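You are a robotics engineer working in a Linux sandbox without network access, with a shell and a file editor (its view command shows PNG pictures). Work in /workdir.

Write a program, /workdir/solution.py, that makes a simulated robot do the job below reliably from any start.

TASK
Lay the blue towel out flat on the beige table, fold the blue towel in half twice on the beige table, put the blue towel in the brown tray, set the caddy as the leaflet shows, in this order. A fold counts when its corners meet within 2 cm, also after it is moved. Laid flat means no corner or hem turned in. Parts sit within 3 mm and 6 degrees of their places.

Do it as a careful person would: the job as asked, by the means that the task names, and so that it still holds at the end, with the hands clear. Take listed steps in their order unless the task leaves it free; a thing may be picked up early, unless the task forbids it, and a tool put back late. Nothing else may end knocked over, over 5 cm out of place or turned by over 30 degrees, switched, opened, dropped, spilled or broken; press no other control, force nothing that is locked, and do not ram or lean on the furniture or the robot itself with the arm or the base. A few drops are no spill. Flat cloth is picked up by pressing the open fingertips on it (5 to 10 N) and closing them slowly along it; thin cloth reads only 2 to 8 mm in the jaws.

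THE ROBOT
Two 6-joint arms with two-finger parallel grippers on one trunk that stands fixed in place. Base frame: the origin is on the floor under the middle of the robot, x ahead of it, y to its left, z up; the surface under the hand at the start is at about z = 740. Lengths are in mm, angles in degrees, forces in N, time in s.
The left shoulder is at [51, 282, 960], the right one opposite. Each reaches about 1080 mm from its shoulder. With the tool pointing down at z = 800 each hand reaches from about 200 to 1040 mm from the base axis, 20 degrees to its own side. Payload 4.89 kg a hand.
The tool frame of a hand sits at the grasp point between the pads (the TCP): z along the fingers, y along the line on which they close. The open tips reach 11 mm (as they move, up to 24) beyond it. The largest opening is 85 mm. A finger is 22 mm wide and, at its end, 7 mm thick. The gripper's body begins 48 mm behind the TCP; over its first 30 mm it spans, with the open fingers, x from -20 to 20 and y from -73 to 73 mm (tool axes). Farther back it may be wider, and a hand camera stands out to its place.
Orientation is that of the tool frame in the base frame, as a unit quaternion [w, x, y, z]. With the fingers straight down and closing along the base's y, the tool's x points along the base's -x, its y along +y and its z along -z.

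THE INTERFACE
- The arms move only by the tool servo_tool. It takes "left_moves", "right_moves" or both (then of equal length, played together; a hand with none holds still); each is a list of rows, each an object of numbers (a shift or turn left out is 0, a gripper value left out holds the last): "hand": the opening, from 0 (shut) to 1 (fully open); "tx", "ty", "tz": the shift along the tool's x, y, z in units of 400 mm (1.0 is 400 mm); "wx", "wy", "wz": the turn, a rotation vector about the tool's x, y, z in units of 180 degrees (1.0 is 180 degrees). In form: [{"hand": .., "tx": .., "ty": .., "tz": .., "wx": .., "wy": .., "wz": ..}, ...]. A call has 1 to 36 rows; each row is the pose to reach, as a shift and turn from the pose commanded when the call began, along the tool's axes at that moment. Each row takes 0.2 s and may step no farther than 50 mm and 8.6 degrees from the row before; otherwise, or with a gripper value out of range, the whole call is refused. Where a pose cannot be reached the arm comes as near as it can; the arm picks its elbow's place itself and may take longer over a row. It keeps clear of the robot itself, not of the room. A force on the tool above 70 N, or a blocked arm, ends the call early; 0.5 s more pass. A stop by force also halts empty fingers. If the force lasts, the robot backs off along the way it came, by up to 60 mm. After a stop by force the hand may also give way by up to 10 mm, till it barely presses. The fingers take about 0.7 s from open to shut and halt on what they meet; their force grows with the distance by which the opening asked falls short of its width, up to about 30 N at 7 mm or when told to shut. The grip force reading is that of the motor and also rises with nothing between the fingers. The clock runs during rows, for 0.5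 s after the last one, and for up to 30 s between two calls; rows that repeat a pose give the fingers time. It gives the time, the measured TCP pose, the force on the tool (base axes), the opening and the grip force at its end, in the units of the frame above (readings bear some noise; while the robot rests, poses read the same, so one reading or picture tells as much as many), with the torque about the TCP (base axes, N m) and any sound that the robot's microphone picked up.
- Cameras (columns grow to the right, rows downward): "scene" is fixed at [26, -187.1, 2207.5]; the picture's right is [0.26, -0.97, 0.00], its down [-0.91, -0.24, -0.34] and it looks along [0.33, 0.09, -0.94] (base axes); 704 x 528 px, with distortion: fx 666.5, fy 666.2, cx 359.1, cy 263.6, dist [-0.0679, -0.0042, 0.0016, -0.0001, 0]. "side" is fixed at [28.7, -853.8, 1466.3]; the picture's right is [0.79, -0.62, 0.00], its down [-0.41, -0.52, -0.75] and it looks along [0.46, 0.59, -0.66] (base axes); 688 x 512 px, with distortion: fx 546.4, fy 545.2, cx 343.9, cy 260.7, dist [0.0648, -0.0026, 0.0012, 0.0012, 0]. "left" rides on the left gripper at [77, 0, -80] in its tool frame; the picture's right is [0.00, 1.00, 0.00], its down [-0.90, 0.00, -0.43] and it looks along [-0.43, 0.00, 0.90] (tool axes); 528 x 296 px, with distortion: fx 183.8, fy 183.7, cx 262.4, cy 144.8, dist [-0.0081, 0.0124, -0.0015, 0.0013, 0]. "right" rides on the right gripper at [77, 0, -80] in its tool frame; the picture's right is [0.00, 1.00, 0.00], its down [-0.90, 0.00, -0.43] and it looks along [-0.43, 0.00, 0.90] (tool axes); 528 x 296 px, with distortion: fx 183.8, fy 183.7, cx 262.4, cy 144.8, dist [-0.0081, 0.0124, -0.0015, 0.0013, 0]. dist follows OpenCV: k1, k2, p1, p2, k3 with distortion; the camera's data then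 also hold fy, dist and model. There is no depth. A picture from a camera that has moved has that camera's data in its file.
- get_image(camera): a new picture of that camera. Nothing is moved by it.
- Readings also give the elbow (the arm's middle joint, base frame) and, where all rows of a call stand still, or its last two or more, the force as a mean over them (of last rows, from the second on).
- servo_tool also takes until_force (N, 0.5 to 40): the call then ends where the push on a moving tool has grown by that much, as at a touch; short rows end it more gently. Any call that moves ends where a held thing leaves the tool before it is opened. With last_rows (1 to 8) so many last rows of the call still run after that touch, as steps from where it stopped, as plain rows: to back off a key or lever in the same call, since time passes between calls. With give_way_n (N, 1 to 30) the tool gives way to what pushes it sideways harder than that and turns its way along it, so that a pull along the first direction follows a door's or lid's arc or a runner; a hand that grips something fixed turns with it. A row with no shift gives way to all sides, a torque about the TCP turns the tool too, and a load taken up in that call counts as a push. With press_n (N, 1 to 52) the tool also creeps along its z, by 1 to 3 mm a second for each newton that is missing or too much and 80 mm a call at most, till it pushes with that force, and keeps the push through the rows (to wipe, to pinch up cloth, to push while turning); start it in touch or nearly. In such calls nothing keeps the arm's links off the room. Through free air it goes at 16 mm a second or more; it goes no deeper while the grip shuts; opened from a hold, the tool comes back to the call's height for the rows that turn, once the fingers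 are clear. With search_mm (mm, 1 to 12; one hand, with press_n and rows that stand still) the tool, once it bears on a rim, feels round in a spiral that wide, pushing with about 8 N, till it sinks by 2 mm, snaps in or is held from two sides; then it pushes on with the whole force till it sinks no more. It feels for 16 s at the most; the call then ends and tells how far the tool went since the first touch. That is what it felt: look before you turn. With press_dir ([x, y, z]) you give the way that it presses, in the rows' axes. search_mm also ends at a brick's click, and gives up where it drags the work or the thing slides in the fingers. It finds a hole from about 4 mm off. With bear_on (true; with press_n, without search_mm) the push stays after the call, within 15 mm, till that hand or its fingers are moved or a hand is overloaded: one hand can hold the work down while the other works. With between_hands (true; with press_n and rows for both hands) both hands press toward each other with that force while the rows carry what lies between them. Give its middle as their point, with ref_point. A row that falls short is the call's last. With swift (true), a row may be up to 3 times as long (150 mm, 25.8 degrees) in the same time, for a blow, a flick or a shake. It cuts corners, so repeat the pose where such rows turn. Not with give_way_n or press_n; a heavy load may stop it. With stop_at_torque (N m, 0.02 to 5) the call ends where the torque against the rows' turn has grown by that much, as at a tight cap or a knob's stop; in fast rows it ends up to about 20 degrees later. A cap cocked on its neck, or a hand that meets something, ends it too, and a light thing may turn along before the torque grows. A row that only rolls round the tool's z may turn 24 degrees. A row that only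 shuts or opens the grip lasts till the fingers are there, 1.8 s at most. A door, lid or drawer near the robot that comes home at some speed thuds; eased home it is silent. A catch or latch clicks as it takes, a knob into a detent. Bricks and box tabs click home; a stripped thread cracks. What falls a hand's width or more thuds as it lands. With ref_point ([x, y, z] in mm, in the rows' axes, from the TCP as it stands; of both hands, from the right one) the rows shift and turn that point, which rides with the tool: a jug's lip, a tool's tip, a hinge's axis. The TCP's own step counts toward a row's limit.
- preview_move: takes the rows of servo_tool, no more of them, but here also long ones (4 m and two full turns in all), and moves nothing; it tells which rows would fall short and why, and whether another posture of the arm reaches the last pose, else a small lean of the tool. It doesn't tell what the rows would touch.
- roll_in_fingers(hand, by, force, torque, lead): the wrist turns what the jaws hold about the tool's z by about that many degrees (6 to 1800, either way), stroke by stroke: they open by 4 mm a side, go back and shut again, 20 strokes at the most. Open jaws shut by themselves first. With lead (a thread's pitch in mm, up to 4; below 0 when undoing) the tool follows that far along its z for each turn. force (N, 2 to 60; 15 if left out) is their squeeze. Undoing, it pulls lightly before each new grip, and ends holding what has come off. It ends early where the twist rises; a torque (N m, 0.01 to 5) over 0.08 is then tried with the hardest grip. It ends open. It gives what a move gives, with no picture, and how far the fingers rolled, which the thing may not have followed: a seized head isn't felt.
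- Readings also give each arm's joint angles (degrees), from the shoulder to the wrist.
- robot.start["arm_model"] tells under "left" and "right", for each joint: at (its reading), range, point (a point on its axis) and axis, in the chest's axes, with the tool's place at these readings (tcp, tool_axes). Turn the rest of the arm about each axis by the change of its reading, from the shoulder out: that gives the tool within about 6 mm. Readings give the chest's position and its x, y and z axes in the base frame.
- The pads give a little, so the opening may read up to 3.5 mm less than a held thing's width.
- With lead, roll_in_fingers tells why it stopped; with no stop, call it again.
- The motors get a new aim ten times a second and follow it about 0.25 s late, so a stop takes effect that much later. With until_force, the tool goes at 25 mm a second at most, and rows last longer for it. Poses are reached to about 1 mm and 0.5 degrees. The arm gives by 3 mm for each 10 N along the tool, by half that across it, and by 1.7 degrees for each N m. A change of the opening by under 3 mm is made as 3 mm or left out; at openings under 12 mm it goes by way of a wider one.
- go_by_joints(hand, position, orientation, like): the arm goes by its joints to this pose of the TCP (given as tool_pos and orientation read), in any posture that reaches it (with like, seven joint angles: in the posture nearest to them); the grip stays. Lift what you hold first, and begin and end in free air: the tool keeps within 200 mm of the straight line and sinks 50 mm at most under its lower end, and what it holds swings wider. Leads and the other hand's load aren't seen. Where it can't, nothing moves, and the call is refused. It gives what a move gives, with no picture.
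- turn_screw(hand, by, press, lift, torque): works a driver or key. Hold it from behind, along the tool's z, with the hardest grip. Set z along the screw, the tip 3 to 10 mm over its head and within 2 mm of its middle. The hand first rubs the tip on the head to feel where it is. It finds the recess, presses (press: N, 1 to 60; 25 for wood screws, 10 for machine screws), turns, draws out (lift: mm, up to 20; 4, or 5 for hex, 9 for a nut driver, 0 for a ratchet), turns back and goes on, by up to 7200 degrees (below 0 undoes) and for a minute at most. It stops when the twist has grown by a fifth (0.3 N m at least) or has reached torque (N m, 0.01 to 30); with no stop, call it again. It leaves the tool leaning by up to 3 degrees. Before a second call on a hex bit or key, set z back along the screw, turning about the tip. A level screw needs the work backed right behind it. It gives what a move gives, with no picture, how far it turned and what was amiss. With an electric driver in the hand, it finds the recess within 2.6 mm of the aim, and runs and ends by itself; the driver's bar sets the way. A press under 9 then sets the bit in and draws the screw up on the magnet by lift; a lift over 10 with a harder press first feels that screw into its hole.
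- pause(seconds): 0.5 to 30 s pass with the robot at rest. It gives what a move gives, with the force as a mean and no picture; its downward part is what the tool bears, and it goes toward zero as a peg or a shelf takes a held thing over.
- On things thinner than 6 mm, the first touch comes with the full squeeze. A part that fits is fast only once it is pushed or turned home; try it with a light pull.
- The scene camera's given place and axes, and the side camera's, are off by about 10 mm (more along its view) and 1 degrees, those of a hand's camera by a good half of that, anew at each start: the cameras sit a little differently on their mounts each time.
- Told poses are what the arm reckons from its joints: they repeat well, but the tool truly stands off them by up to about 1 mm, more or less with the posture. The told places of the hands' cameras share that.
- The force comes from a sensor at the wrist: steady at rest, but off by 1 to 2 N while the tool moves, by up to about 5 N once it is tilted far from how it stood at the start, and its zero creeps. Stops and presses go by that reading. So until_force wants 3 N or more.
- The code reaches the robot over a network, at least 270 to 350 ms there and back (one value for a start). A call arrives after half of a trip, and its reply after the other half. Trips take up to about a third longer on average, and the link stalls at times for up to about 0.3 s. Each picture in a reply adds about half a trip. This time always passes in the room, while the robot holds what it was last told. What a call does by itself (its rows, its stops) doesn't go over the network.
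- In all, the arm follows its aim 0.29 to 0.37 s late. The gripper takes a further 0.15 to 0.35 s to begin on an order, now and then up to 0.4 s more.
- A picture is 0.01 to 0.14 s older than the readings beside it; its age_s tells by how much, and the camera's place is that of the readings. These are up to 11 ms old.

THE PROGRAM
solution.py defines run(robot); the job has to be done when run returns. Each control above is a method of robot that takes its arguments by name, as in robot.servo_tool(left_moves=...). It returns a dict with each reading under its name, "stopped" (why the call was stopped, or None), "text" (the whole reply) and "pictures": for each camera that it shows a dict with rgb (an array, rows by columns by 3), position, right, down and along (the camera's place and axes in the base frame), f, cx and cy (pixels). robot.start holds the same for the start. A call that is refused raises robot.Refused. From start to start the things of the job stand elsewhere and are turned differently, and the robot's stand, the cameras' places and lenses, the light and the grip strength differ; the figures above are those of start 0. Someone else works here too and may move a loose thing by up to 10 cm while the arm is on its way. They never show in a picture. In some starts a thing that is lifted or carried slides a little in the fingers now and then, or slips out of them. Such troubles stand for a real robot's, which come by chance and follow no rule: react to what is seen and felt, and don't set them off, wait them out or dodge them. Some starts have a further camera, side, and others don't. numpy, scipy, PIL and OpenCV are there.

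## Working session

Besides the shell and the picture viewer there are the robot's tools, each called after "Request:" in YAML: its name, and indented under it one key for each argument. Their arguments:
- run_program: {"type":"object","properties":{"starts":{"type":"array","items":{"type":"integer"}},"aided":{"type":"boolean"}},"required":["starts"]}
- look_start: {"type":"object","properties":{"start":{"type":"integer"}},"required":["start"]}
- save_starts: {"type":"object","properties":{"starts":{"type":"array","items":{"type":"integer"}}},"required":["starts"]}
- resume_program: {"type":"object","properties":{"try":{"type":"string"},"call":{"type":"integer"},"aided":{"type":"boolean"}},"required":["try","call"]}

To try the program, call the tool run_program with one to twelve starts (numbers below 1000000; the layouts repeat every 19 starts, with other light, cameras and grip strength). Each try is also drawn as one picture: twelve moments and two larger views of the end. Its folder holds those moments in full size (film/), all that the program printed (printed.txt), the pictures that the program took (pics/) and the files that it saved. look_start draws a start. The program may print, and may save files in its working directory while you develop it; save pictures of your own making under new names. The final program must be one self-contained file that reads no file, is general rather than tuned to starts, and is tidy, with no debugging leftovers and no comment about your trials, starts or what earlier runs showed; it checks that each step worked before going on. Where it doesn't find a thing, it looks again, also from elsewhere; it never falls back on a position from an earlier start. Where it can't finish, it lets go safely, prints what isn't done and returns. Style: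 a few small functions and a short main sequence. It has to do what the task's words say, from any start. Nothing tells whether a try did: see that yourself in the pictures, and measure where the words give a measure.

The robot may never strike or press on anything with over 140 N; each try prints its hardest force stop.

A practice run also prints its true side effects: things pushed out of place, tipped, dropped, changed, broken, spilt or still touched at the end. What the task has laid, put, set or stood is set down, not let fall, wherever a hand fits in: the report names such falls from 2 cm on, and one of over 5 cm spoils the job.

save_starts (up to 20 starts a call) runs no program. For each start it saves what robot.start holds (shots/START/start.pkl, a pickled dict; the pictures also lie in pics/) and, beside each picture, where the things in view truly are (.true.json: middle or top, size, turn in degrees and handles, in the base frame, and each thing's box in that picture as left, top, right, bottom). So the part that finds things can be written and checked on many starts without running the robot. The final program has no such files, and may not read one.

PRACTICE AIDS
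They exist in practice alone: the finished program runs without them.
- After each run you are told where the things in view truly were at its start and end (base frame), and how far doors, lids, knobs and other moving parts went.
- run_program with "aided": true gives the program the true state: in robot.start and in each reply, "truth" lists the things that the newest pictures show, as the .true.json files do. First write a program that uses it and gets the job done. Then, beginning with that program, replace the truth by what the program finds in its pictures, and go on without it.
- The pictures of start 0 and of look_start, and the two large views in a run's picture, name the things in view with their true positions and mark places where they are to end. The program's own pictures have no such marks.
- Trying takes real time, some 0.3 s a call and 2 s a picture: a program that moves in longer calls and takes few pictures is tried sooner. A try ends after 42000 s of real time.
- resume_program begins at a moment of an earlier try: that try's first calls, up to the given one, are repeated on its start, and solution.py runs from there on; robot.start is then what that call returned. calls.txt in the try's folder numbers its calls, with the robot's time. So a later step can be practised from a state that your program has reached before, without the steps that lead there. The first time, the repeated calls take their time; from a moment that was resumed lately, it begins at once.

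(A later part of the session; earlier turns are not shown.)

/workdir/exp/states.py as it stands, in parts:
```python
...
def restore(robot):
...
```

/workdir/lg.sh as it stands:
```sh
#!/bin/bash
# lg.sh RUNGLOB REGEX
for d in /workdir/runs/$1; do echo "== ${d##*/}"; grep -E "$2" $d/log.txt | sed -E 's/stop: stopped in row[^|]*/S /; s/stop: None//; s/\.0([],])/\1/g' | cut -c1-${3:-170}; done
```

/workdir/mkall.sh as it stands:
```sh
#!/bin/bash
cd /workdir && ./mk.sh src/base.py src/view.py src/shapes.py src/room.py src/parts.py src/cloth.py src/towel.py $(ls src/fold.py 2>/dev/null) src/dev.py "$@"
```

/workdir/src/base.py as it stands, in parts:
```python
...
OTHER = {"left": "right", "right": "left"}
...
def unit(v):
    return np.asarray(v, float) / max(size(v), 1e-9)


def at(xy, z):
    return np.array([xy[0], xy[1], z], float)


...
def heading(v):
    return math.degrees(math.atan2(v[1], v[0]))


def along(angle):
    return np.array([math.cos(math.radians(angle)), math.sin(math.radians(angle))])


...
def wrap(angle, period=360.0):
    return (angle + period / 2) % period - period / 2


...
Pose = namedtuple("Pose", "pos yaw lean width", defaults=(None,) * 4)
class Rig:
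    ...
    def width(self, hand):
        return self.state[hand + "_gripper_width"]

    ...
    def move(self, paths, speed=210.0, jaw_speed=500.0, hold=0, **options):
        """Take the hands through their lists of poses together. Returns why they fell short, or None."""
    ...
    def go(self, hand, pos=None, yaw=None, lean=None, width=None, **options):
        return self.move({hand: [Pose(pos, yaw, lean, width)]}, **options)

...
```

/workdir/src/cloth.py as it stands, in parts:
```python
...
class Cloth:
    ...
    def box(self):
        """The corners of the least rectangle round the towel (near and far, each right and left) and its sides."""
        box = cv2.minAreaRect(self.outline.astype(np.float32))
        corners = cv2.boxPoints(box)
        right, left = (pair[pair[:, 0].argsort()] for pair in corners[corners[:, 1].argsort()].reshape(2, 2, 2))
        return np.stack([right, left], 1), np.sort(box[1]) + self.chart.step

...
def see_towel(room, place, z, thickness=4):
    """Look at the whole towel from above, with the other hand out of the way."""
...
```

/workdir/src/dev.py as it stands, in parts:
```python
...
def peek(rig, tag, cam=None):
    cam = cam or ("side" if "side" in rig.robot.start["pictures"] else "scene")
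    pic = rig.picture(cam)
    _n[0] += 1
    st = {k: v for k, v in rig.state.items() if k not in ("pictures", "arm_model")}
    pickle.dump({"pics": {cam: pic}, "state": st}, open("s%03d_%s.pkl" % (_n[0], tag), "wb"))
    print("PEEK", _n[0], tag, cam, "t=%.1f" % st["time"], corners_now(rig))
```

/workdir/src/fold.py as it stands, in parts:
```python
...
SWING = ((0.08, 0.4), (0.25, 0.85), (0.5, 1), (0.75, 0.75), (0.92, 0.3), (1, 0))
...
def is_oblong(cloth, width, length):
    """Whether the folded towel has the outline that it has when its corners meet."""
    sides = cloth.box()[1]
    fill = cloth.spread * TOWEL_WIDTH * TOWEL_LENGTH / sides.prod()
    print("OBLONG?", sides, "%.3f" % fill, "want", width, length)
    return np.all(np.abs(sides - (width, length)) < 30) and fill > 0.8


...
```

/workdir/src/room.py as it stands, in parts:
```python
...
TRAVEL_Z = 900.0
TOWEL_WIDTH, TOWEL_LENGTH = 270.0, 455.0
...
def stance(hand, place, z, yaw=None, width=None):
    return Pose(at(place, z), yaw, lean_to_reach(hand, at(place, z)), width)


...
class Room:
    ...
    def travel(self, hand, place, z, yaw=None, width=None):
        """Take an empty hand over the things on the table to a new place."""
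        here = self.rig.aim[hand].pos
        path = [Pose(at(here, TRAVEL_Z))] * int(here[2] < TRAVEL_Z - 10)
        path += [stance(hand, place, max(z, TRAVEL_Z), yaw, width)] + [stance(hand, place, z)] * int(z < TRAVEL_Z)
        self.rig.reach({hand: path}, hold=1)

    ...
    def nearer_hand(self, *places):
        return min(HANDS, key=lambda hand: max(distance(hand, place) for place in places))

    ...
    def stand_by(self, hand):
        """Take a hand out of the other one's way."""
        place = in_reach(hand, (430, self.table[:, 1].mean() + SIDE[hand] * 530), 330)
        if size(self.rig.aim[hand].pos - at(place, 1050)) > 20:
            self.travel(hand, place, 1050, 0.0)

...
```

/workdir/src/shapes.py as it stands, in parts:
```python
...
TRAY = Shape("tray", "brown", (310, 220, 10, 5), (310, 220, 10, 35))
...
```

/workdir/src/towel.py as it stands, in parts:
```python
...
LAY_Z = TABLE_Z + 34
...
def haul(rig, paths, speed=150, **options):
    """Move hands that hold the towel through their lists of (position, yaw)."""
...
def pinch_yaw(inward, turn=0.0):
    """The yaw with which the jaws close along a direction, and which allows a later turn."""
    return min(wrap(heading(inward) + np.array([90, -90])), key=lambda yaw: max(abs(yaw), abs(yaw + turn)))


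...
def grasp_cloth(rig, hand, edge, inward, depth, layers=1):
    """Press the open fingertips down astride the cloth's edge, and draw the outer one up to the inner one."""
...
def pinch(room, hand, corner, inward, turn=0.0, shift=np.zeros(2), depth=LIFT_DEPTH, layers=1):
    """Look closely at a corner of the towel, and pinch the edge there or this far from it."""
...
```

```bash
cd /workdir && ls runs | tail -8; ./lg.sh "01[456]_*" "." 200 | sed -E 's/ F \[[^]]*\]//g'
```

```text
013_start23
013_start26
013_start27
013_start29
013_start31
014_start27
015_start29
016_start23
== 014_start27
LOOK 1 seetowel right t=376.9 ('(309,-71,754) (581,-80,743) (573,-521,743) (307,-524,743)', 1.0)
LOOK 2 pinch left t=381.5
touch 0.5 t=386.3 S | l [573.1, -110.2, 762.9] w 49.9 g 0.0
shut t=391.0  | l [555.8, -109.5, 776.7] w 4.3 g 36.2
PEEK 3 shut left t=391.0 ('(314,-70,754) (566,-87,752) (573,-521,743) (306,-523,743)', 0.98)
LOOK 4 pinch right t=395.3
touch 0.2 t=400.1 S | r [564.8, -493, 762.6] w 50.3 g 0.8
shut t=404.1  | r [548.4, -494.1, 776.6] w 4.3 g 35.4
PEEK 5 shut right t=404.1 ('(314,-70,754) (566,-87,752) (554,-523,756) (309,-523,743)', 0.96)
PEEK 6 over right t=408.6 ('(314,-70,754) (365,-76,762) (362,-524,767) (309,-523,743)', 0.52)
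LOOK 7 seetowel right t=421.1 ('(313,-69,749) (311,-70,760) (311,-526,759) (307,-523,743)', 0.52)
OBLONG? [147.2 474. ] 0.931 want 135.0 455.0
LOOK 8 pinch right t=424.5
touch 0.0 t=429.3 S | r [340.7, -82.1, 763.2] w 55.4 g 0.6
shut t=433.1  | r [340.7, -96.9, 779.9] w 8.2 g 31.6
PEEK 9 shut right t=433.1 ('(315,-96,760) (315,-88,765) (306,-516,759) (303,-514,743)', 0.49)
PEEK 10 over right t=439.6 ('(311,-491,773) (312,-484,779) (309,-534,756) (306,-530,743)', 0.26)
LOOK 11 seetowel right t=445.9 ('(309,-535,761) (308,-553,758) (309,-535,749) (306,-532,743)', 0.27)
OBLONG? [146.3 248.7] 0.925 want 135.0 227.5
TROUBLE there is no room for the fingers at the towel's edge
== 015_start29
LOOK 1 seetowel right t=243.9 ('(374,127,743) (638,116,749) (637,-322,743) (369,-330,745)', 0.98)
LOOK 2 pinch left t=248.4
touch 0.6 t=253.8 S | l [629.4, 87.6, 763] w 50.4 g 0.4
shut t=258.1  | l [612.5, 88.4, 776.9] w 3.9 g 43.1
PEEK 3 shut left t=258.1 ('(374,127,743) (623,108,763) (637,-322,743) (368,-329,745)', 0.97)
LOOK 4 pinch right t=262.4
touch 1.0 t=267.2 S | r [628, -296, 763.4] w 50.4 g 0.3
shut t=275.8  | r [611, -295.8, 777.9] w 5.3 g 9.6
again t=277.4  | r [611, -295.8, 778] w 3.9 g 40.4
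PEEK 5 shut right t=277.4 ('(374,127,743) (623,108,763) (612,-314,782) (371,-330,745)', 0.94)
PEEK 6 over right t=281.8 ('(374,127,743) (432,118,774) (415,-317,792) (371,-330,745)', 0.5)
LOOK 7 seetowel right t=294.8 ('(374,127,743) (374,129,749) (352,-316,745) (371,-330,744)', 0.51)
OBLONG? [147. 476.] 0.925 want 135.0 455.0
LOOK 8 pinch right t=297.9
touch 1.1 t=302.6 S | r [400.2, 110.6, 761.9] w 65.2 g 0.8
shut t=306.7  | r [399, 91.4, 780.1] w 7.6 g 38.4
PEEK 9 shut right t=306.7 ('(375,91,760) (375,93,765) (349,-310,746) (368,-324,744)', 0.49)
PEEK 10 over right t=312.5 ('(358,-265,774) (359,-264,781) (350,-317,745) (370,-330,744)', 0.26)
LOOK 11 seetowel right t=319.0 ('(353,-307,768) (361,-334,760) (351,-317,745) (369,-330,743)', 0.27)
OBLONG? [148. 248.] 0.932 want 135.0 227.5
touch t=325.3 S | r [416.6, -282.3, 769.5] w 70.3 g 0.5
shut t=330.2  | r [417.2, -281.8, 788.8] w 14.8 g 38.7
PEEK 12 shut right t=330.2 ('(360,-301,804) (370,-318,760) (358,-307,767) (371,-309,743)', 0.21)
PEEK 13 hung right t=337.8 ('(416,-537,1023) (431,-529,978) (420,-543,984) (412,-526,948)', 0.07)
PEEK 14 hung scene t=337.8 ('(416,-537,1023) (431,-529,978) (420,-543,984) (413,-526,948)', 0.07)
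PEEK 15 laid right t=343.2 ('(595,-538,806) (613,-529,762) (602,-543,769) (602,-507,748)', 0.21)
PEEK 16 opened right t=346.4 ('(628,-537,794) (637,-523,751) (628,-535,751) (604,-504,748)', 0.23)
LOOK 17 seetowel right t=353.4 ('(631,-541,782) (640,-522,748) (629,-535,749) (604,-504,748)', 0.24)
OBLONG? [156. 236.] 0.907 want 135.0 227.5
== 016_start23
LOOK 1 seetowel left t=308.4 ('(375,537,744) (642,517,757) (630,82,743) (367,81,743)', 0.98)
LOOK 2 pinch left t=312.9
touch 0.2 t=317.6 S | l [633.3, 494.1, 762.6] w 50.4 g 0.8
shut t=321.6  | l [617, 494.9, 776.8] w 4.8 g 18.7
PEEK 3 shut left t=321.6 ('(379,538,744) (619,504,784) (630,82,743) (367,82,743)', 0.96)
LOOK 4 pinch right t=325.9
touch 1.0 t=330.6 S | r [620.2, 106.5, 763.4] w 50.4 g 0.5
shut t=334.8  | r [603.8, 106, 776.8] w 5.2 g 17.7
PEEK 5 shut right t=334.8 ('(378,538,744) (619,504,783) (614,82,762) (370,82,743)', 0.93)
PEEK 6 over right t=339.3 ('(377,537,744) (417,515,792) (426,86,775) (370,82,743)', 0.52)
LOOK 7 seetowel left t=351.8 ('(377,537,743) (379,534,749) (369,84,755) (368,81,743)', 0.52)
OBLONG? [145.3 466.1] 0.939 want 135.0 455.0
LOOK 8 pinch left t=355.1
touch 0.2 t=359.8 S | l [422.7, 522, 762.2] w 60.4 g 0.6
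shut t=364.6  | l [422.6, 504.9, 780] w 8.8 g 21.0
PEEK 9 shut left t=364.6 ('(383,517,757) (384,516,771) (367,89,755) (366,86,743)', 0.49)
PEEK 10 over left t=370.9 ('(380,138,774) (381,134,786) (367,83,753) (366,81,743)', 0.26)
LOOK 11 seetowel left t=376.8 ('(374,82,765) (377,66,759) (367,83,749) (366,81,743)', 0.27)
OBLONG? [152.5 246.5] 0.913 want 135.0 227.5
TROUBLE the towel shows no corner where one should be
```

```bash
cd /workdir && cat src/parts.py src/shapes.py
```

```text
# ---------------------------------------------------------------- the caddy's parts

# span: what the jaws close on; tips: the fingertips' height above the foot; turn: the hand's yaw from the part's
# length; side: how far to the hand's left the part's middle lies; play: how much wider the jaws open.
Grip = namedtuple("Grip", "span tips turn side play")
GRIPS = {MUG: Grip(56, 48, 0, 0, 20), JAR: Grip(48, 34, 0, 0, 20), LID: Grip(15, 15, 0, 0, 20),
         DISH: Grip(4, 13, 0, 27, 20), SOAP: Grip(73, 13, 90, 0, 12)}
SEAT_DEPTH = 10.0


def hand_place(shape, pose, yaw):
    return pose[:2] - across(along(yaw)) * GRIPS[shape].side


def hand_height(shape, foot):
    return foot + GRIPS[shape].tips + tip_reach(GRIPS[shape].span)


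def relief(room, without):
    """A chart of the table's left side, and how high things stand at and close around its places."""
    chart = Chart(room.post("left"), 600, 3.0)
    heights = np.full(chart.grid.shape[:2], TABLE_Z)
    for shape in {CADDY, *PARTS} - {without}:
        outline = cv2.convexHull(chart.cell(footprint(room, shape))[:, ::-1].round().astype(np.int32))
        heights = np.maximum(heights, cv2.fillConvexPoly(np.zeros_like(heights), outline, room.feet[shape] + shape.height))
    return chart, ndimage.grey_dilation(heights, 5)


def hand_points(shape, play):
    """The underside of fingers and knuckles, from the foot of the part between them."""
    grip = GRIPS[shape]
    jaw = (grip.span + play) / 2
    return np.concatenate([lifted(np.mgrid[-x:x:5j, -y:y:15j].reshape(2, -1).T - (0, grip.side), z)
                           for x, y, z in ((11, jaw + 8, grip.tips), (20, jaw + 33, grip.tips + 25))])


def best_yaw(room, shape, wish):
    """A yaw that suits the part, leaves the fingers room and is near the wished one."""
    pose, (chart, heights) = room.poses[shape], relief(room, shape)
    yaws = np.arange(-90, 91, 15) if shape.round else wrap(pose[2] + GRIPS[shape].turn + np.array([0, 180]))

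    def cost(yaw):
        points = posed(hand_points(shape, GRIPS[shape].play), at(pose, yaw), room.feet[shape])
        return np.sum(chart.read(heights, points) > points[:, 2]) + abs(yaw - wish) / 100
    return min((yaw for yaw in yaws if abs(yaw) <= 120), key=cost)


def pick(room, shape, wish):
    """Take a part with the left hand."""
    rig, grip = room.rig, GRIPS[shape]
    for _ in range(5):
        yaw = best_yaw(room, shape, wish)
        pose, foot = room.locate("left", shape, yaw, room.feet[shape] + shape.height + 80), room.feet[shape]
        yaw = best_yaw(room, shape, yaw)
        place = hand_place(shape, pose, yaw)
        rig.go("left", at(place, foot + shape.height + 32), yaw, np.zeros(2), grip.span + grip.play, hold=1)
        if is_gone(room.look("left"), shape, pose, foot):
            continue
        if not rig.go("left", at(place, hand_height(shape, foot)), until_force=6):
            rig.go("left", width=grip.span + 4, jaw_speed=50)
            rig.go("left", width=max(grip.span - 12, 0))
            say(rig, "grip " + shape.name, ["left"])
            if holds(rig, shape):
                return
            rig.go("left", width=grip.span + grip.play)
        say(rig, "nogrip %.1f" % hand_height(shape, foot), ["left"])
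        rig.go("left", at(place, foot + shape.height + 80))
    raise Trouble(f"the {shape.name} could not be gripped")


def holds(rig, shape):
    return max(GRIPS[shape].span - 6, 1.5) < rig.width("left") < GRIPS[shape].span + 4


def low_way(room, shape, start, end):
    """The way between two poses (x, y, yaw) that keeps a part lowest, as poses and heights of its foot."""
    chart, heights = relief(room, shape)
    body = lifted(posed(shape.points, (0, 0, GRIPS[shape].turn), 0)[:, :2], 0)
    bulk, ways = np.r_[body, body / 2, hand_points(shape, 0)], []
    for shift in itertools.product(range(-120, 121, 30), repeat=2):
        via = (start + end) / 2 + at(shift, 0)
        over_table = np.all(via[:2] > room.table[0] + 50) and np.all(via[:2] < (room.poses[CADDY][0] + 30, room.table[1, 1] - 50))
        if not any(shift) or over_table and via[1] > min(start[1], end[1]) and 330 < distance("left", via) < 880:
            poses = np.r_[np.linspace(start, via, 12, endpoint=False), np.linspace(via, end, 13)]
            points = np.array([posed(bulk, pose, 0) for pose in poses])
            feet = ndimage.maximum_filter1d((chart.read(heights, points) - points[..., 2]).max(1), 3) + 10
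            ways.append((np.sum((feet - TABLE_Z) ** 2) * (size((via - start)[:2]) + size((end - via)[:2])), poses, feet))
    return min(ways, key=lambda way: way[0])[1:]


def carry(room, shape, target, yaw):
    """Bring the held part over its target. Returns whether it arrived there in the hand."""
    rig = room.rig
    poses, feet = low_way(room, shape, held_pose(rig, shape), at(target, yaw))
    path = [Pose(at(hand_place(shape, pose, pose[2]), hand_height(shape, foot)), pose[2]) for pose, foot in zip(poses, feet)]
    print("CARRY", shape.name, poses[12], (feet - TABLE_Z).round())
    return not rig.move({"left": path}, speed=120, hold=1) and holds(rig, shape)


def held_pose(rig, shape):
    """Where the part in the left hand is, and the hand's yaw."""
    aim = rig.aim["left"]
    return at(aim.pos[:2] + across(along(aim.yaw)) * GRIPS[shape].side, aim.yaw)


def lower(room, shape, foot):
    """Lower the held part till it touches. Returns by how much its foot then stands above this height."""
    rig = room.rig
    rest = at(rig.aim["left"].pos, hand_height(shape, foot))
    rig.go("left", at(rest, min(rest[2] + 24, rig.aim["left"].pos[2])), speed=120)
    rig.go("left", rest - UP * 6, speed=20, until_force=4)
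    say(rig, "down %.1f" % (rig.position("left")[2] - rest[2]), ["left"])
    return rig.position("left")[2] - rest[2]


def insert(room, shape, foot):
    """Lower the held part into its seat, and feel for that if it stops on the rim. Returns whether it is in."""
    rig, gap = room.rig, lower(room, shape, foot)
    if 3.5 < gap < SEAT_DEPTH + 4 and shape is not SOAP:
        rig.go("left", hold=2, press_n=8, search_mm=5)
        gap = rig.position("left")[2] - hand_height(shape, foot)
        say(rig, "sought %.1f" % gap, ["left"])
        print(rig.state["text"].split("\n")[0][:300])
    return abs(gap) < 3.5


def release(room, shape, pose, foot):
    rig = room.rig
    rig.go("left", width=min(GRIPS[shape].span + 12, OPEN), jaw_speed=60, hold=1)
    rig.go("left", at(rig.aim["left"].pos, max(foot + shape.height + 80, rig.aim["left"].pos[2])), speed=150)
    room.poses[shape], room.feet[shape] = pose, foot


def set_down(room, shape, pose, yaw):
    """Stand the held part on the table; if it has left the hand, note where that was."""
    if holds(room.rig, shape) and carry(room, shape, pose, yaw):
        lower(room, shape, TABLE_Z)
    release(room, shape, at(held_pose(room.rig, shape), pose[2]), TABLE_Z)


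def zone_border(room, shape):
    """The least y at which a part is out of the way of the towel and of the hands that work on it."""
    return room.zone[1] + (355 if shape.height > 40 else 325)


def parking_place(room, shape):
    """The roomiest spot of bare table beyond the towel's zone that the left arm reaches well."""
    view = next(room.overviews("left"))
    chart = Chart(room.post("left"), 400, 5.0)
    bare = view.plan(view.masks["beige"], chart, TABLE_Z) > 0.5
    x, y = np.moveaxis(chart.grid, -1, 0)
    gaps = ndimage.distance_transform_edt(bare | (y < zone_border(room, shape) - 20)) * chart.step
    reach = np.linalg.norm(chart.grid - ARM_BASE["left"], axis=-1)
    fits = (y > zone_border(room, shape) + 10 + shape.length / 2) & (x < footprint(room, CADDY)[:, 0].max()) & (reach > 310) & (reach < 850)
    merit = np.where(fits, np.minimum(gaps, 75) - np.linalg.norm(chart.grid - room.poses[shape][:2], axis=-1) / 100, 0)
    if merit.max() < shape.length / 2:
        raise Trouble(f"there is no room to put the {shape.name} aside")
    return chart.place(np.unravel_index(merit.argmax(), merit.shape))


def clear_the_zone(room):
    """Put the parts that stand in the towel's way aside."""
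    for shape in PARTS * 3:
        if footprint(room, shape)[:, 1].min() < zone_border(room, shape):
            place = parking_place(room, shape)
            pick(room, shape, 0)
            set_down(room, shape, at(place, room.poses[shape][2]), room.rig.aim["left"].yaw)


def seat(room, shape):
    """Where the leaflet puts a part: its pose, the height of its foot, and the yaw of the hand that sets it."""
    caddy, floor = room.poses[CADDY], TABLE_Z + CADDY.height - SEAT_DEPTH
    yaw = wrap(caddy[2])
    offset = {MUG: MUG_SEAT, JAR: JAR_SEAT, LID: JAR_SEAT, DISH: DISH_SEAT, SOAP: DISH_SEAT}[shape]
    foot = floor + {LID: JAR.height - 7, SOAP: 12}.get(shape, 0)
    return at(caddy[:2] + along(yaw) * offset, yaw - 90), foot, yaw - 90 * (shape is DISH)


def caddy_stands(room):
    """Whether the caddy's long sides are still where they were last seen."""
    view, old = room.look("left"), room.poses[CADDY]
    new = fit(view, CADDY, old, TABLE_Z)
    print("HOVER", new[:3] - old, agreement(view, CADDY, new, TABLE_Z))
    return agreement(view, CADDY, new, TABLE_Z) > 0.2 and abs((new[:2] - old[:2]) @ across(along(old[2]))) < 3 and abs(new[2] - old[2]) < 2


def is_seated(room, shape):
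    """Look at the caddy, and tell whether the part sits in its place."""
    room.locate("left", CADDY, 0, 940)
    target, foot, _ = seat(room, shape)
    view = room.look_from("left", target, 940, 0)
    if shape is LID:
        print("SET lid", np.mean(view.masks["brown"][covered(view, LID, target, foot) > 0]))
        return np.mean(view.masks["brown"][covered(view, LID, target, foot) > 0]) > 0.8
    pose = spot([view], shape, target, 20, foot)
    print("SET", shape.name, "off", pose is not None and (pose - target).round(1), spot.share, "target", target.round(1), truth(room.rig, TRUE[shape.name]), truth(room.rig, TRUE["caddy"]))
    return pose is not None and size((pose - target)[:2]) < 3 and (shape.round or abs(pose[2] - target[2]) < 5)


def set_part(room, shape):
    """Put a part in its place in the caddy; if it doesn't go in, stand it back and take it anew."""
    for _ in range(6):
        target, foot, yaw = seat(room, shape)
        pick(room, shape, yaw)
        origin, origin_yaw = room.poses[shape], room.rig.aim["left"].yaw
        if carry(room, shape, target, yaw) and caddy_stands(room) and insert(room, shape, foot):
            release(room, shape, target, foot)
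        else:
            set_down(room, shape, origin, origin_yaw)
        if is_seated(room, shape):
            room.poses[shape], room.feet[shape], _ = seat(room, shape)
            return
    raise Trouble(f"the {shape.name} could not be set in its place")


# ---------------------------------------------------------------- rigid things

def ring(length, width, radius, z):
    """A rounded rectangle at height z, its length along x."""
    angles = np.radians(np.arange(4)[:, None] * 90 + np.linspace(0, 90, 9))
    corners = np.array([(1, 1), (-1, 1), (-1, -1), (1, -1)])[:, None] * (length / 2 - radius, width / 2 - radius)
    return lifted((corners + radius * np.stack([np.cos(angles), np.sin(angles)], -1)).reshape(-1, 2), z)


class Shape:
    """A thing's colour and its hull, as rings (length, width, corner radius, height) above its foot."""

    def __init__(self, name, colour, *rings):
        self.name, self.colour = name, colour
        self.points = np.concatenate([ring(*r) for r in rings])
        self.length, self.width, _, self.height = np.max(rings, 0)
        self.round = self.length == self.width


MUG = Shape("mug", "white", (54, 54, 27, 2), (56, 56, 28, 20), (56, 56, 28, 88))
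JAR = Shape("bud jar", "teal", (45, 45, 22.5, 2), (48, 48, 24, 40), (48, 48, 24, 70))
LID = Shape("jar lid", "brown", (48, 48, 24, 7), (48, 48, 24, 12.5), (15, 15, 7.5, 29))
DISH = Shape("soap dish", "white", (85, 55, 17, 4), (88, 58, 19, 22))
SOAP = Shape("soap", "pink", (63, 33, 12, 0), (73, 43, 18, 7), (73, 43, 18, 20), (63, 33, 12, 24))
CADDY = Shape("caddy", "brown", (234, 110, 1, 0), (234, 110, 1, 18))
TRAY = Shape("tray", "brown", (310, 220, 10, 5), (310, 220, 10, 35))
MUG_SEAT, JAR_SEAT, DISH_SEAT = 77.5, 0.0, -77.0
RIM = 100


def posed(points, pose, foot):
    cos, sin = along(pose[2])
    return points @ np.array([[cos, sin, 0], [-sin, cos, 0], [0, 0, 1]]) + at(pose, foot)


def silhouette(view, shape, pose, foot):
    """The points of a shape that make its outline in this view, as far as the view is clear."""
    pixels = view.pixels(posed(shape.points, pose, foot))
    hull = cv2.convexHull(pixels.astype(np.float32), returnPoints=False)[:, 0]
    hull = np.r_[hull, hull[0]]
    run = np.r_[0, np.cumsum(np.linalg.norm(np.diff(pixels[hull], axis=0), axis=1))]
    points = np.stack([np.interp(np.linspace(0, run[-1], RIM, endpoint=False), run, c) for c in shape.points[hull].T], -1)
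    return points[sample(view.clear, view.pixels(posed(points, pose, foot))) > 0.99]


def misfit(view, shape, points, pose, foot):
    """By how many pixels these outline points miss the edge of the thing's colour; pose[3] allows for blur."""
    return sample(view.edges(shape.colour), view.pixels(posed(points, pose, foot))) - pose[3]


def best_fit(residuals_for, values):
    """Robust least squares from coarse to fine; the outlines are renewed for each round."""
    for scale in (4.0, 1.5, 0.7):
        values = optimize.least_squares(residuals_for(values), values, loss="cauchy", f_scale=scale, max_nfev=25, xtol=1e-5).x
    return values


def fit(view, shape, guess, foot):
    """The pose (x, y, turn) near the guess that suits the picture best, and the blur that goes with it."""
    def residuals_for(start):
        points = silhouette(view, shape, start, foot)
        return lambda pose: np.r_[(pose - [*start[:3], 0]) * (0.02, 0.02, 0.02, 0.8), misfit(view, shape, points, pose, foot)]
    return best_fit(residuals_for, np.array([*guess[:3], 0.0]))


def agreement(view, shape, pose, foot):
    """The share of the thing's outline that the view bears out."""
    gaps = misfit(view, shape, silhouette(view, shape, pose, foot), pose, foot)
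    inside = covered(view, shape, pose, foot) * view.clear > 0
    likely = abs(pose[3]) < 2.5 and np.sum(view.masks[shape.colour] & inside) > 0.25 * inside.sum()
    return np.sum(np.abs(gaps) < 1.2) / RIM * likely


def covered(view, shape, pose, foot):
    """The pixels that a thing would cover."""
    hull = cv2.convexHull(view.pixels(posed(shape.points, pose, foot)).round().astype(np.int32))
    return cv2.fillConvexPoly(np.zeros(view.clear.shape, np.uint8), hull, 1)


def blobs(view, shape, foot):
    """Rough poses of the patches that have the thing's colour and about its size."""
    labels = ndimage.label(view.edges(shape.colour) < -1)[0]
    for label in np.flatnonzero(np.bincount(labels.ravel())[1:] > 30) + 1:
        pixels = np.argwhere(labels == label)[:, ::-1]
        middle, sides, turn = cv2.minAreaRect(view.on_level(pixels, foot + shape.height / 2).astype(np.float32))
        guess = np.array([*middle, turn + 90 * (sides[0] < sides[1])])
        if 0.4 < len(pixels) / (covered(view, shape, guess, foot).sum() + 1) < 1.6:
            yield guess


def spot(views, shape, near, within, foot=TABLE_Z, least=0.65):
    """Search views for a thing near a pose. Returns its pose, or None."""
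    poses = [fit(view, shape, guess, foot) for view in views for guess in [near, *blobs(view, shape, foot)]
             if size(guess[:2] - near[:2]) < within]
    shares = [sorted(agreement(view, shape, pose, foot) for view in views)[-3:] for pose in poses]
    best = np.argmax(np.sum(shares, 1))
    spot.share = shares[best]
    if max(shares[best]) < least:
        return None
    return at(poses[best], near[2] + wrap(poses[best][2] - near[2], 180))


def is_gone(view, shape, pose, foot):
    """Whether bare table shows where the thing should be."""
    inside = cv2.erode(covered(view, shape, pose, foot), np.ones((5, 5))) * view.clear > 0
    return np.sum(inside & view.masks["beige"]) > 0.2 * inside.sum()


def facing_the_mug(view, caddy):
    """The caddy's pose with its x toward the mug's recess: the rims of the recesses are dark."""
    def rim_light(pose):
        rim = ring(DISH.width, DISH.length, 19, CADDY.height) + (DISH_SEAT, 0, 0)
        light = view.rgb.mean(-1)
        return np.mean(sample(ndimage.grey_opening(-light, 9) + light, view.pixels(posed(rim, pose, TABLE_Z))))
    return min((caddy, caddy + (0, 0, 180)), key=rim_light)


def mount_error(views, shape, guess):
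    """How a hand camera truly sits: the shift and turn with which all its views agree on a thing. None if they don't."""
    def residuals_for(start):
        rims = [silhouette(view.mounted(start[:6]), shape, start[6:], TABLE_Z) for view in views]
        return lambda x: np.concatenate([x[:6] / (6, 6, 6, 0.6, 0.6, 0.6), (x - start) * 0.02] + [
            misfit(view.mounted(x[:6]), shape, rim, x[6:], TABLE_Z) for view, rim in zip(views, rims)])
    values = best_fit(residuals_for, np.r_[np.zeros(6), guess, 0])
    mount_error.info = np.mean(np.abs(residuals_for(values)(values)) < 1), values[9]
    return values[:6] if np.mean(np.abs(residuals_for(values)(values)) < 1) > 0.8 else None
```

```bash
cd /workdir && cat show.py tr.py mkresume.py exp/states.py | cut -c1-220 && python3 show.py "015_*" left,right,scene 1,4,5,6,7,9,10,11,12,15,16,17 3 528
```

```text
import sys,glob,pickle,cv2,numpy as np
# usage: show.py RUNGLOB cam1,cam2 [n1,n2..|tag1,tag2|-] cols width
runs=sorted(r for g in sys.argv[1].split(',') for r in glob.glob(f'/workdir/runs/{g}'))
cams=sys.argv[2].split(',')
sel=sys.argv[3].split(',') if len(sys.argv)>3 and sys.argv[3]!='-' else None
cols=int(sys.argv[4]) if len(sys.argv)>4 else 2
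W=int(sys.argv[5]) if len(sys.argv)>5 else 528
ims=[]
for run in runs:
  for f in sorted(glob.glob(run+'/s[0-9]*.pkl')):
    name=f.split('/')[-1][:-4]; n=int(name[1:4])
    if sel and str(n) not in sel and name[5:] not in sel: continue
    d=pickle.load(open(f,'rb'))
    for c in cams:
        if c in d['pics']:
            im=d['pics'][c]['rgb'][:,:,::-1].copy()
            im=cv2.resize(im,(W,int(im.shape[0]*W/im.shape[1])),interpolation=cv2.INTER_AREA if W<im.shape[1] else cv2.INTER_CUBIC)
            cv2.putText(im,run.split('start')[-1]+' '+name+' '+c,(4,14),0,0.5,(0,255,255),1); ims.append(im)
rows=[]
for k in range(0,len(ims),cols):
    r=ims[k:k+cols]; H=max(i.shape[0] for i in r)
    r=[np.pad(i,((0,H-i.shape[0]),(0,0),(0,0))) for i in r]
    r=np.hstack(r); rows.append(np.pad(r,((0,0),(0,W*cols-r.shape[1]),(0,0))))
cv2.imwrite('/workdir/v/a.png',np.vstack(rows))
from lab import *
def things(st):
    t=st.get('truth'); t=t.get('things',t) if isinstance(t,dict) else t
    return {a['name']:a for a in t or []}
ims=[]
tags=sys.argv[2].split(',')
for run in sorted(r for g in sys.argv[1].split(',') for r in glob.glob('runs/'+g)):
    for f in sorted(glob.glob(run+'/s[0-9]*.pkl')):
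        if f.split('_')[-1][:-4] not in tags and f.split('/')[-1][1:4].lstrip('0') not in tags: continue
        s=pickle.load(open(f,'rb')); h=list(s['pics'])[0]; v=View(s['pics'][h]).mounted(s.get('mount',np.zeros(6)))
        im=v.rgb.astype(float); im=np.clip(im*170/np.percentile(im,85),0,255).astype(np.uint8).copy()
        t=things(s['state']).get('blue towel'); H,W=im.shape[:2]; c=(W//2,H//2)
        if t:
            px=v.pixels(np.array(t['own_corners']))
            for i,p in enumerate(px): cv2.circle(im,(int(p[0]),int(p[1])),2,[(255,0,0),(0,255,0),(255,255,0),(255,0,255)][i],-1)
            c=(px.min(0)+px.max(0))/2
        x=int(np.clip(c[0]-160,0,W-320)); y=int(np.clip(c[1]-110,0,H-220)); im=im[y:y+220,x:x+320].copy()
        cv2.putText(im,'%s/%s'%(run.split('start')[1],f.split('/')[-1][1:-4]),(2,12),0,0.45,(255,255,0),1); ims.append(im)
tile(ims,int(sys.argv[3]) if len(sys.argv)>3 else 6)
# mkresume.py RUN:TIME ... -> exp/states.py with the room's knowledge at these moments
import sys,glob,pickle,numpy as np
out={}
for a in sys.argv[1:]:
    run,t=a.split(':'); t=float(t); d={'mounts':{}}
    for f in sorted(glob.glob(f'runs/{run}/s[0-9]*.pkl')):
        s=pickle.load(open(f,'rb'))
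        if s['state']['time']>t+0.05: break
        if 'mount' in s:
            d['mounts'][list(s['pics'])[0]]=s['mount'].tolist()
            if s['zone'] is not None: d.update(zone=s['zone'].tolist(),table=s['table'].tolist(),poses={k:(np.asarray(p).tolist(),float(z)) for k,(p,z) in s['poses'].items()})
    out[t]=d
open('exp/states.py','w').write('\n\nSTATES = %r\n'%out+'''
def restore(robot):
    room = Room(robot)
    t = min(STATES, key=lambda t: abs(t - robot.start["time"]))
    d = STATES[t]
    room.mounts = {h: np.array(m) for h, m in d["mounts"].items()}
    room.zone, room.table = np.array(d["zone"]), np.array(d["table"])
    for shape in (CADDY, TRAY, *PARTS):
        room.poses[shape], room.feet[shape] = np.array(d["poses"][shape.name][0]), d["poses"][shape.name][1]
    return room, t
''')


STATES = {306.7: {'mounts': {'right': [5.937097054509427, -2.7638997278136186, -6.357309922448961, -0.5085649456189374, 0.11164159997037958, -0.35844680317093863], 'left': [0.08823558095662042, 7.8008322877500165, -4.121

def restore(robot):
    room = Room(robot)
    t = min(STATES, key=lambda t: abs(t - robot.start["time"]))
    d = STATES[t]
    room.mounts = {h: np.array(m) for h, m in d["mounts"].items()}
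    room.zone, room.table = np.array(d["zone"]), np.array(d["table"])
    for shape in (CADDY, TRAY, *PARTS):
        room.poses[shape], room.feet[shape] = np.array(d["poses"][shape.name][0]), d["poses"][shape.name][1]
    return room, t
```

View /workdir/v/a.png

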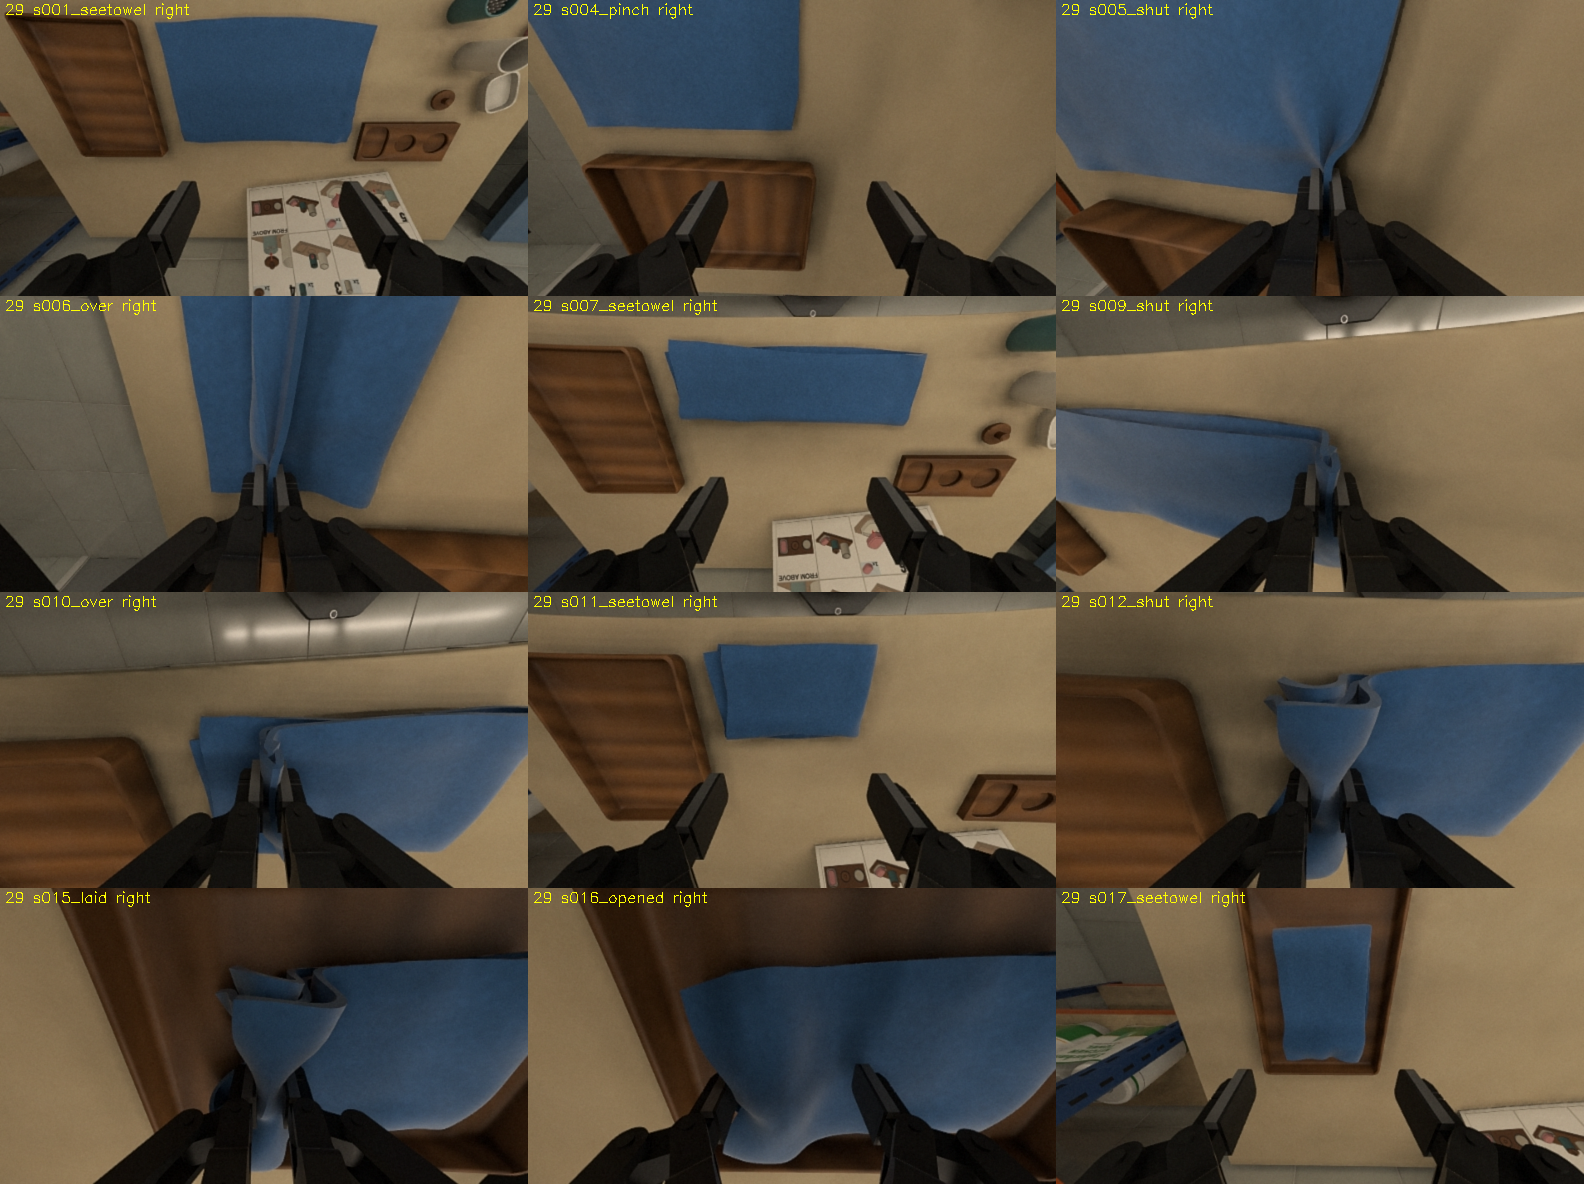

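```bash
cd /workdir
cat > exp/e11.py <<'EOF'


def fold(room, grips, peak, rise, layers, depth, short, taut):
    rig, paths, ways = room.rig, {}, {}
    for hand, (corner, goal, shift) in grips.items():
        ways[hand] = unit(goal - corner)
        pinch(room, hand, corner, ways[hand], 0, shift, depth, layers)
        start, end = rig.aim[hand].pos, goal + shift - ways[hand] * short
        paths[hand] = [(at(start[:2] + (end - start[:2]) * run - unit(shift) * taut * up, start[2] + rise * run + peak * up), None) for run, up in SWING]
    haul(rig, paths, speed=120, hold=1)
    peek(rig, "over", hand)
    rig.move({hand: [Pose(width=max(30, rig.width(hand) + 22))] for hand in ways}, hold=1)
    peek(rig, "opened", hand)
    rig.move({hand: [stance(hand, rig.aim[hand].pos[:2] + way * 20, rig.aim[hand].pos[2] + rise) for rise in (12, 90)]
              for hand, way in ways.items()}, speed=120)


def f1(room, corners, skew=10, short=41, taut=5):
    near, far = corners
    inward = unit(far[1] - far[0])
    goal = near - inward * skew
    fold(room, {"left": (far[1], goal[1], -inward * 28), "right": (far[0], goal[0], inward * 28)}, 65, 8, 1, 35, short, taut)
    strip = see_towel(room, (3 * near + far).mean(0) / 4, 1030, 7)
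    is_oblong(strip, TOWEL_WIDTH / 2, TOWEL_LENGTH)
    return strip.box()[0]


def f2(room, corners, shift=45, depth=45, short=41):
    near, far = corners
    hand = room.nearer_hand(*near)
    room.stand_by(OTHER[hand])
    fold(room, {hand: (near[1], near[0], unit(far[1] - near[1]) * shift)}, 120, 14, 2, depth, short, 0)
    packet = see_towel(room, (3 * corners[:, 0] + corners[:, 1]).mean(0) / 4, 960, 12)
    is_oblong(packet, TOWEL_WIDTH / 2, TOWEL_LENGTH / 2)
    return packet.box()[0]


def tray_in(room, corners, depth=40, drag=25):
    rig, tray = room.rig, room.poses[TRAY]
    end, crease = corners.mean(0)
    hand, inward = room.nearer_hand(crease, tray), unit(end - crease)
    room.stand_by(OTHER[hand])
    way = along(wrap(tray[2], 180))
    turn = wrap(heading(-way) - heading(inward))
    room.travel(hand, crease, TRAVEL_Z, pinch_yaw(inward, turn))
    grasp_cloth(rig, hand, crease, inward, depth, 4)
    here, yaw = rig.aim[hand].pos, rig.aim[hand].yaw + turn
    haul(rig, {hand: [(here + at(inward * run, up), None) for run, up in ((5, 60), (50, 150), (120, 230))]})
    peek(rig, "up", hand)
    haul(rig, {hand: [(at(rig.aim[hand].pos, 1040), None), (at(tray[:2] - way * 125, 1040), yaw)]}, hold=3)
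    peek(rig, "hung", hand)
    peek(rig, "hung")
    last = 120 - depth + 10
    haul(rig, {hand: [(at(tray[:2] + way * run, z), None) for run, z in ((-122, 985), (-95, 960), (-30, 925), (last - 40, 860), (last, LAY_Z + 24))]}, speed=100)
    peek(rig, "laid", hand)
    rig.go(hand, width=60, jaw_speed=100, hold=1)
    peek(rig, "opened", hand)
    rig.move({hand: [Pose(rig.aim[hand].pos + at(way * 5, rise)) for rise in (10, 90)]}, speed=100)
    packet = see_towel(room, tray[:2], 980, 17)
    is_oblong(packet, TOWEL_WIDTH / 2, TOWEL_LENGTH / 2)
EOF
cat > exp/r.py <<'EOF'


def run(robot):
    room, t = restore(robot)
    try:
        corners = see_towel(room, room.zone, 1120).corners()
        if t == 373.6:
            tray_in(room, f2(room, f1(room, corners, 10), 45, 45, 45), 40)
        if t == 240.4:
            tray_in(room, f2(room, f1(room, corners, 14), 45, 45, 45), 50)
        if t == 304.8:
            tray_in(room, f2(room, f1(room, corners, 10), 55, 45, 45), 32)
    except Trouble:
        pass
EOF
./mkall.sh exp/states.py exp/e11.py exp/r.py
```

```text
1297 /workdir/solution.py
```

Request:
resume_program:
  try: "013_start27"
  call: 181
  aided: true

```text
start 27: the program ran to its end; ended at 482 s after 57 calls; force stops 0; side effects: none; picture: runs/017_start27/film.png
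truly, at the start (base frame, mm): blue towel middle [515.0, -273.0, 764.0], its own corners [[449.0, -251.0, 743.0], [538.0, -364.0, 748.0], [625.0, -196.0, 743.0], [407.0, -203.0, 743.0]], 24% lying open; beige table top [578.0, -300.0, 740.0], turned -90.0 degrees; brown tray top [418.0, -680.0, 745.0], turned -90.0 degrees; tooth mug middle [427.0, 100.0, 784.0], turned -172.0 degrees; bud jar middle [343.0, 38.0, 775.0], turned -153.0 degrees; jar lid middle [306.0, 189.0, 754.0], turned 161.0 degrees; guest soap dish middle [472.0, 269.0, 751.0], turned -172.0 degrees; pink guest soap middle [395.0, -56.0, 752.0], turned 84.0 degrees; basin caddy middle [538.0, 65.0, 749.0], turned -90.0 degrees; towel tray middle [418.0, -680.0, 757.0], turned -90.0 degrees; leaflet middle [724.0, -150.0, 873.0], turned -86.0 degrees
truly, at the end (base frame, mm): blue towel middle [425.0, -681.0, 757.0], its own corners [[312.0, -609.0, 754.0], [302.0, -625.0, 751.0], [311.0, -631.0, 748.0], [335.0, -624.0, 748.0]], 29% lying open; beige table top [578.0, -300.0, 740.0], turned -90.0 degrees; brown tray top [418.0, -680.0, 745.0], turned -90.0 degrees; tooth mug middle [427.0, 100.0, 784.0], turned -172.0 degrees; bud jar middle [364.0, 270.0, 775.0], turned -154.0 degrees; jar lid middle [306.0, 189.0, 754.0], turned 161.0 degrees; guest soap dish middle [472.0, 269.0, 751.0], turned -172.0 degrees; pink guest soap middle [325.0, 69.0, 752.0], turned 84.0 degrees; towel tray middle [418.0, -680.0, 757.0], turned -90.0 degrees; basin caddy middle [538.0, 65.0, 749.0], turned -90.0 degrees
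```

Request:
resume_program:
  try: "013_start29"
  call: 118
  aided: true

```text
start 29: the program ran to its end; ended at 350 s after 57 calls; force stops 0; side effects: none; picture: runs/018_start29/film.png
truly, at the start (base frame, mm): blue towel middle [538.0, -129.0, 763.0], its own corners [[468.0, -106.0, 743.0], [558.0, -212.0, 743.0], [668.0, -65.0, 743.0], [437.0, -50.0, 751.0]], 25% lying open; beige table top [678.0, -100.0, 740.0], turned -90.0 degrees; brown tray top [518.0, -480.0, 745.0], turned -90.0 degrees; tooth mug middle [534.0, 100.0, 784.0], turned 86.0 degrees; bud jar middle [352.0, 281.0, 775.0], turned 167.0 degrees; jar lid middle [527.0, 320.0, 754.0], turned -74.0 degrees; guest soap dish middle [511.0, 427.0, 751.0], turned -64.0 degrees; pink guest soap middle [411.0, 189.0, 752.0], turned -180.0 degrees; basin caddy middle [638.0, 265.0, 749.0], turned -90.0 degrees; towel tray middle [518.0, -480.0, 757.0], turned -90.0 degrees; leaflet middle [862.0, 64.0, 873.0], turned -81.0 degrees
truly, at the end (base frame, mm): blue towel middle [532.0, -475.0, 757.0], its own corners [[443.0, -381.0, 751.0], [422.0, -399.0, 760.0], [423.0, -413.0, 754.0], [429.0, -423.0, 748.0]], 29% lying open; beige table top [678.0, -100.0, 740.0], turned -90.0 degrees; brown tray top [518.0, -480.0, 745.0], turned -90.0 degrees; tooth mug middle [435.0, 335.0, 784.0], turned 86.0 degrees; bud jar middle [352.0, 281.0, 775.0], turned 167.0 degrees; jar lid middle [527.0, 320.0, 754.0], turned -74.0 degrees; guest soap dish middle [511.0, 427.0, 751.0], turned -64.0 degrees; pink guest soap middle [393.0, 456.0, 752.0], turned -179.0 degrees; towel tray middle [518.0, -480.0, 757.0], turned -90.0 degrees; basin caddy middle [638.0, 265.0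, 749.0], turned -90.0 degrees
```

Request:
resume_program:
  try: "013_start23"
  call: 148
  aided: true

```text
start 23: the program ran to its end; ended at 418 s after 58 calls; force stops 0; side effects: none; picture: runs/019_start23/film.png
truly, at the start (base frame, mm): blue towel middle [581.0, 265.0, 761.0], its own corners [[536.0, 234.0, 743.0], [657.0, 224.0, 743.0], [618.0, 439.0, 744.0], [477.0, 231.0, 759.0]], 30% lying open; beige table top [678.0, 300.0, 740.0], turned -90.0 degrees; brown tray top [518.0, -80.0, 745.0], turned -90.0 degrees; tooth mug middle [533.0, 773.0, 784.0], turned 172.0 degrees; bud jar middle [510.0, 664.0, 775.0], turned -164.0 degrees; jar lid middle [407.0, 509.0, 754.0], turned -88.0 degrees; guest soap dish middle [388.0, 605.0, 751.0], turned -89.0 degrees; pink guest soap middle [431.0, 784.0, 752.0], turned 49.0 degrees; towel tray middle [518.0, -80.0, 757.0], turned -90.0 degrees
truly, at the end (base frame, mm): blue towel middle [535.0, -74.0, 757.0], its own corners [[439.0, 15.0, 758.0], [418.0, -5.0, 762.0], [432.0, -12.0, 752.0], [443.0, -9.0, 748.0]], 29% lying open; beige table top [678.0, 300.0, 740.0], turned -90.0 degrees; brown tray top [518.0, -80.0, 745.0], turned -90.0 degrees; tooth mug middle [533.0, 773.0, 784.0], turned 172.0 degrees; bud jar middle [476.0, 878.0, 775.0], turned -164.0 degrees; jar lid middle [500.0, 658.0, 754.0], turned -88.0 degrees; guest soap dish middle [390.0, 652.0, 751.0], turned -88.0 degrees; pink guest soap middle [423.0, 798.0, 752.0], turned 60.0 degrees; towel tray middle [518.0, -80.0, 757.0], turned -90.0 degrees; basin caddy middle [638.0, 665.0, 749.0], turned -90.0 degrees
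```

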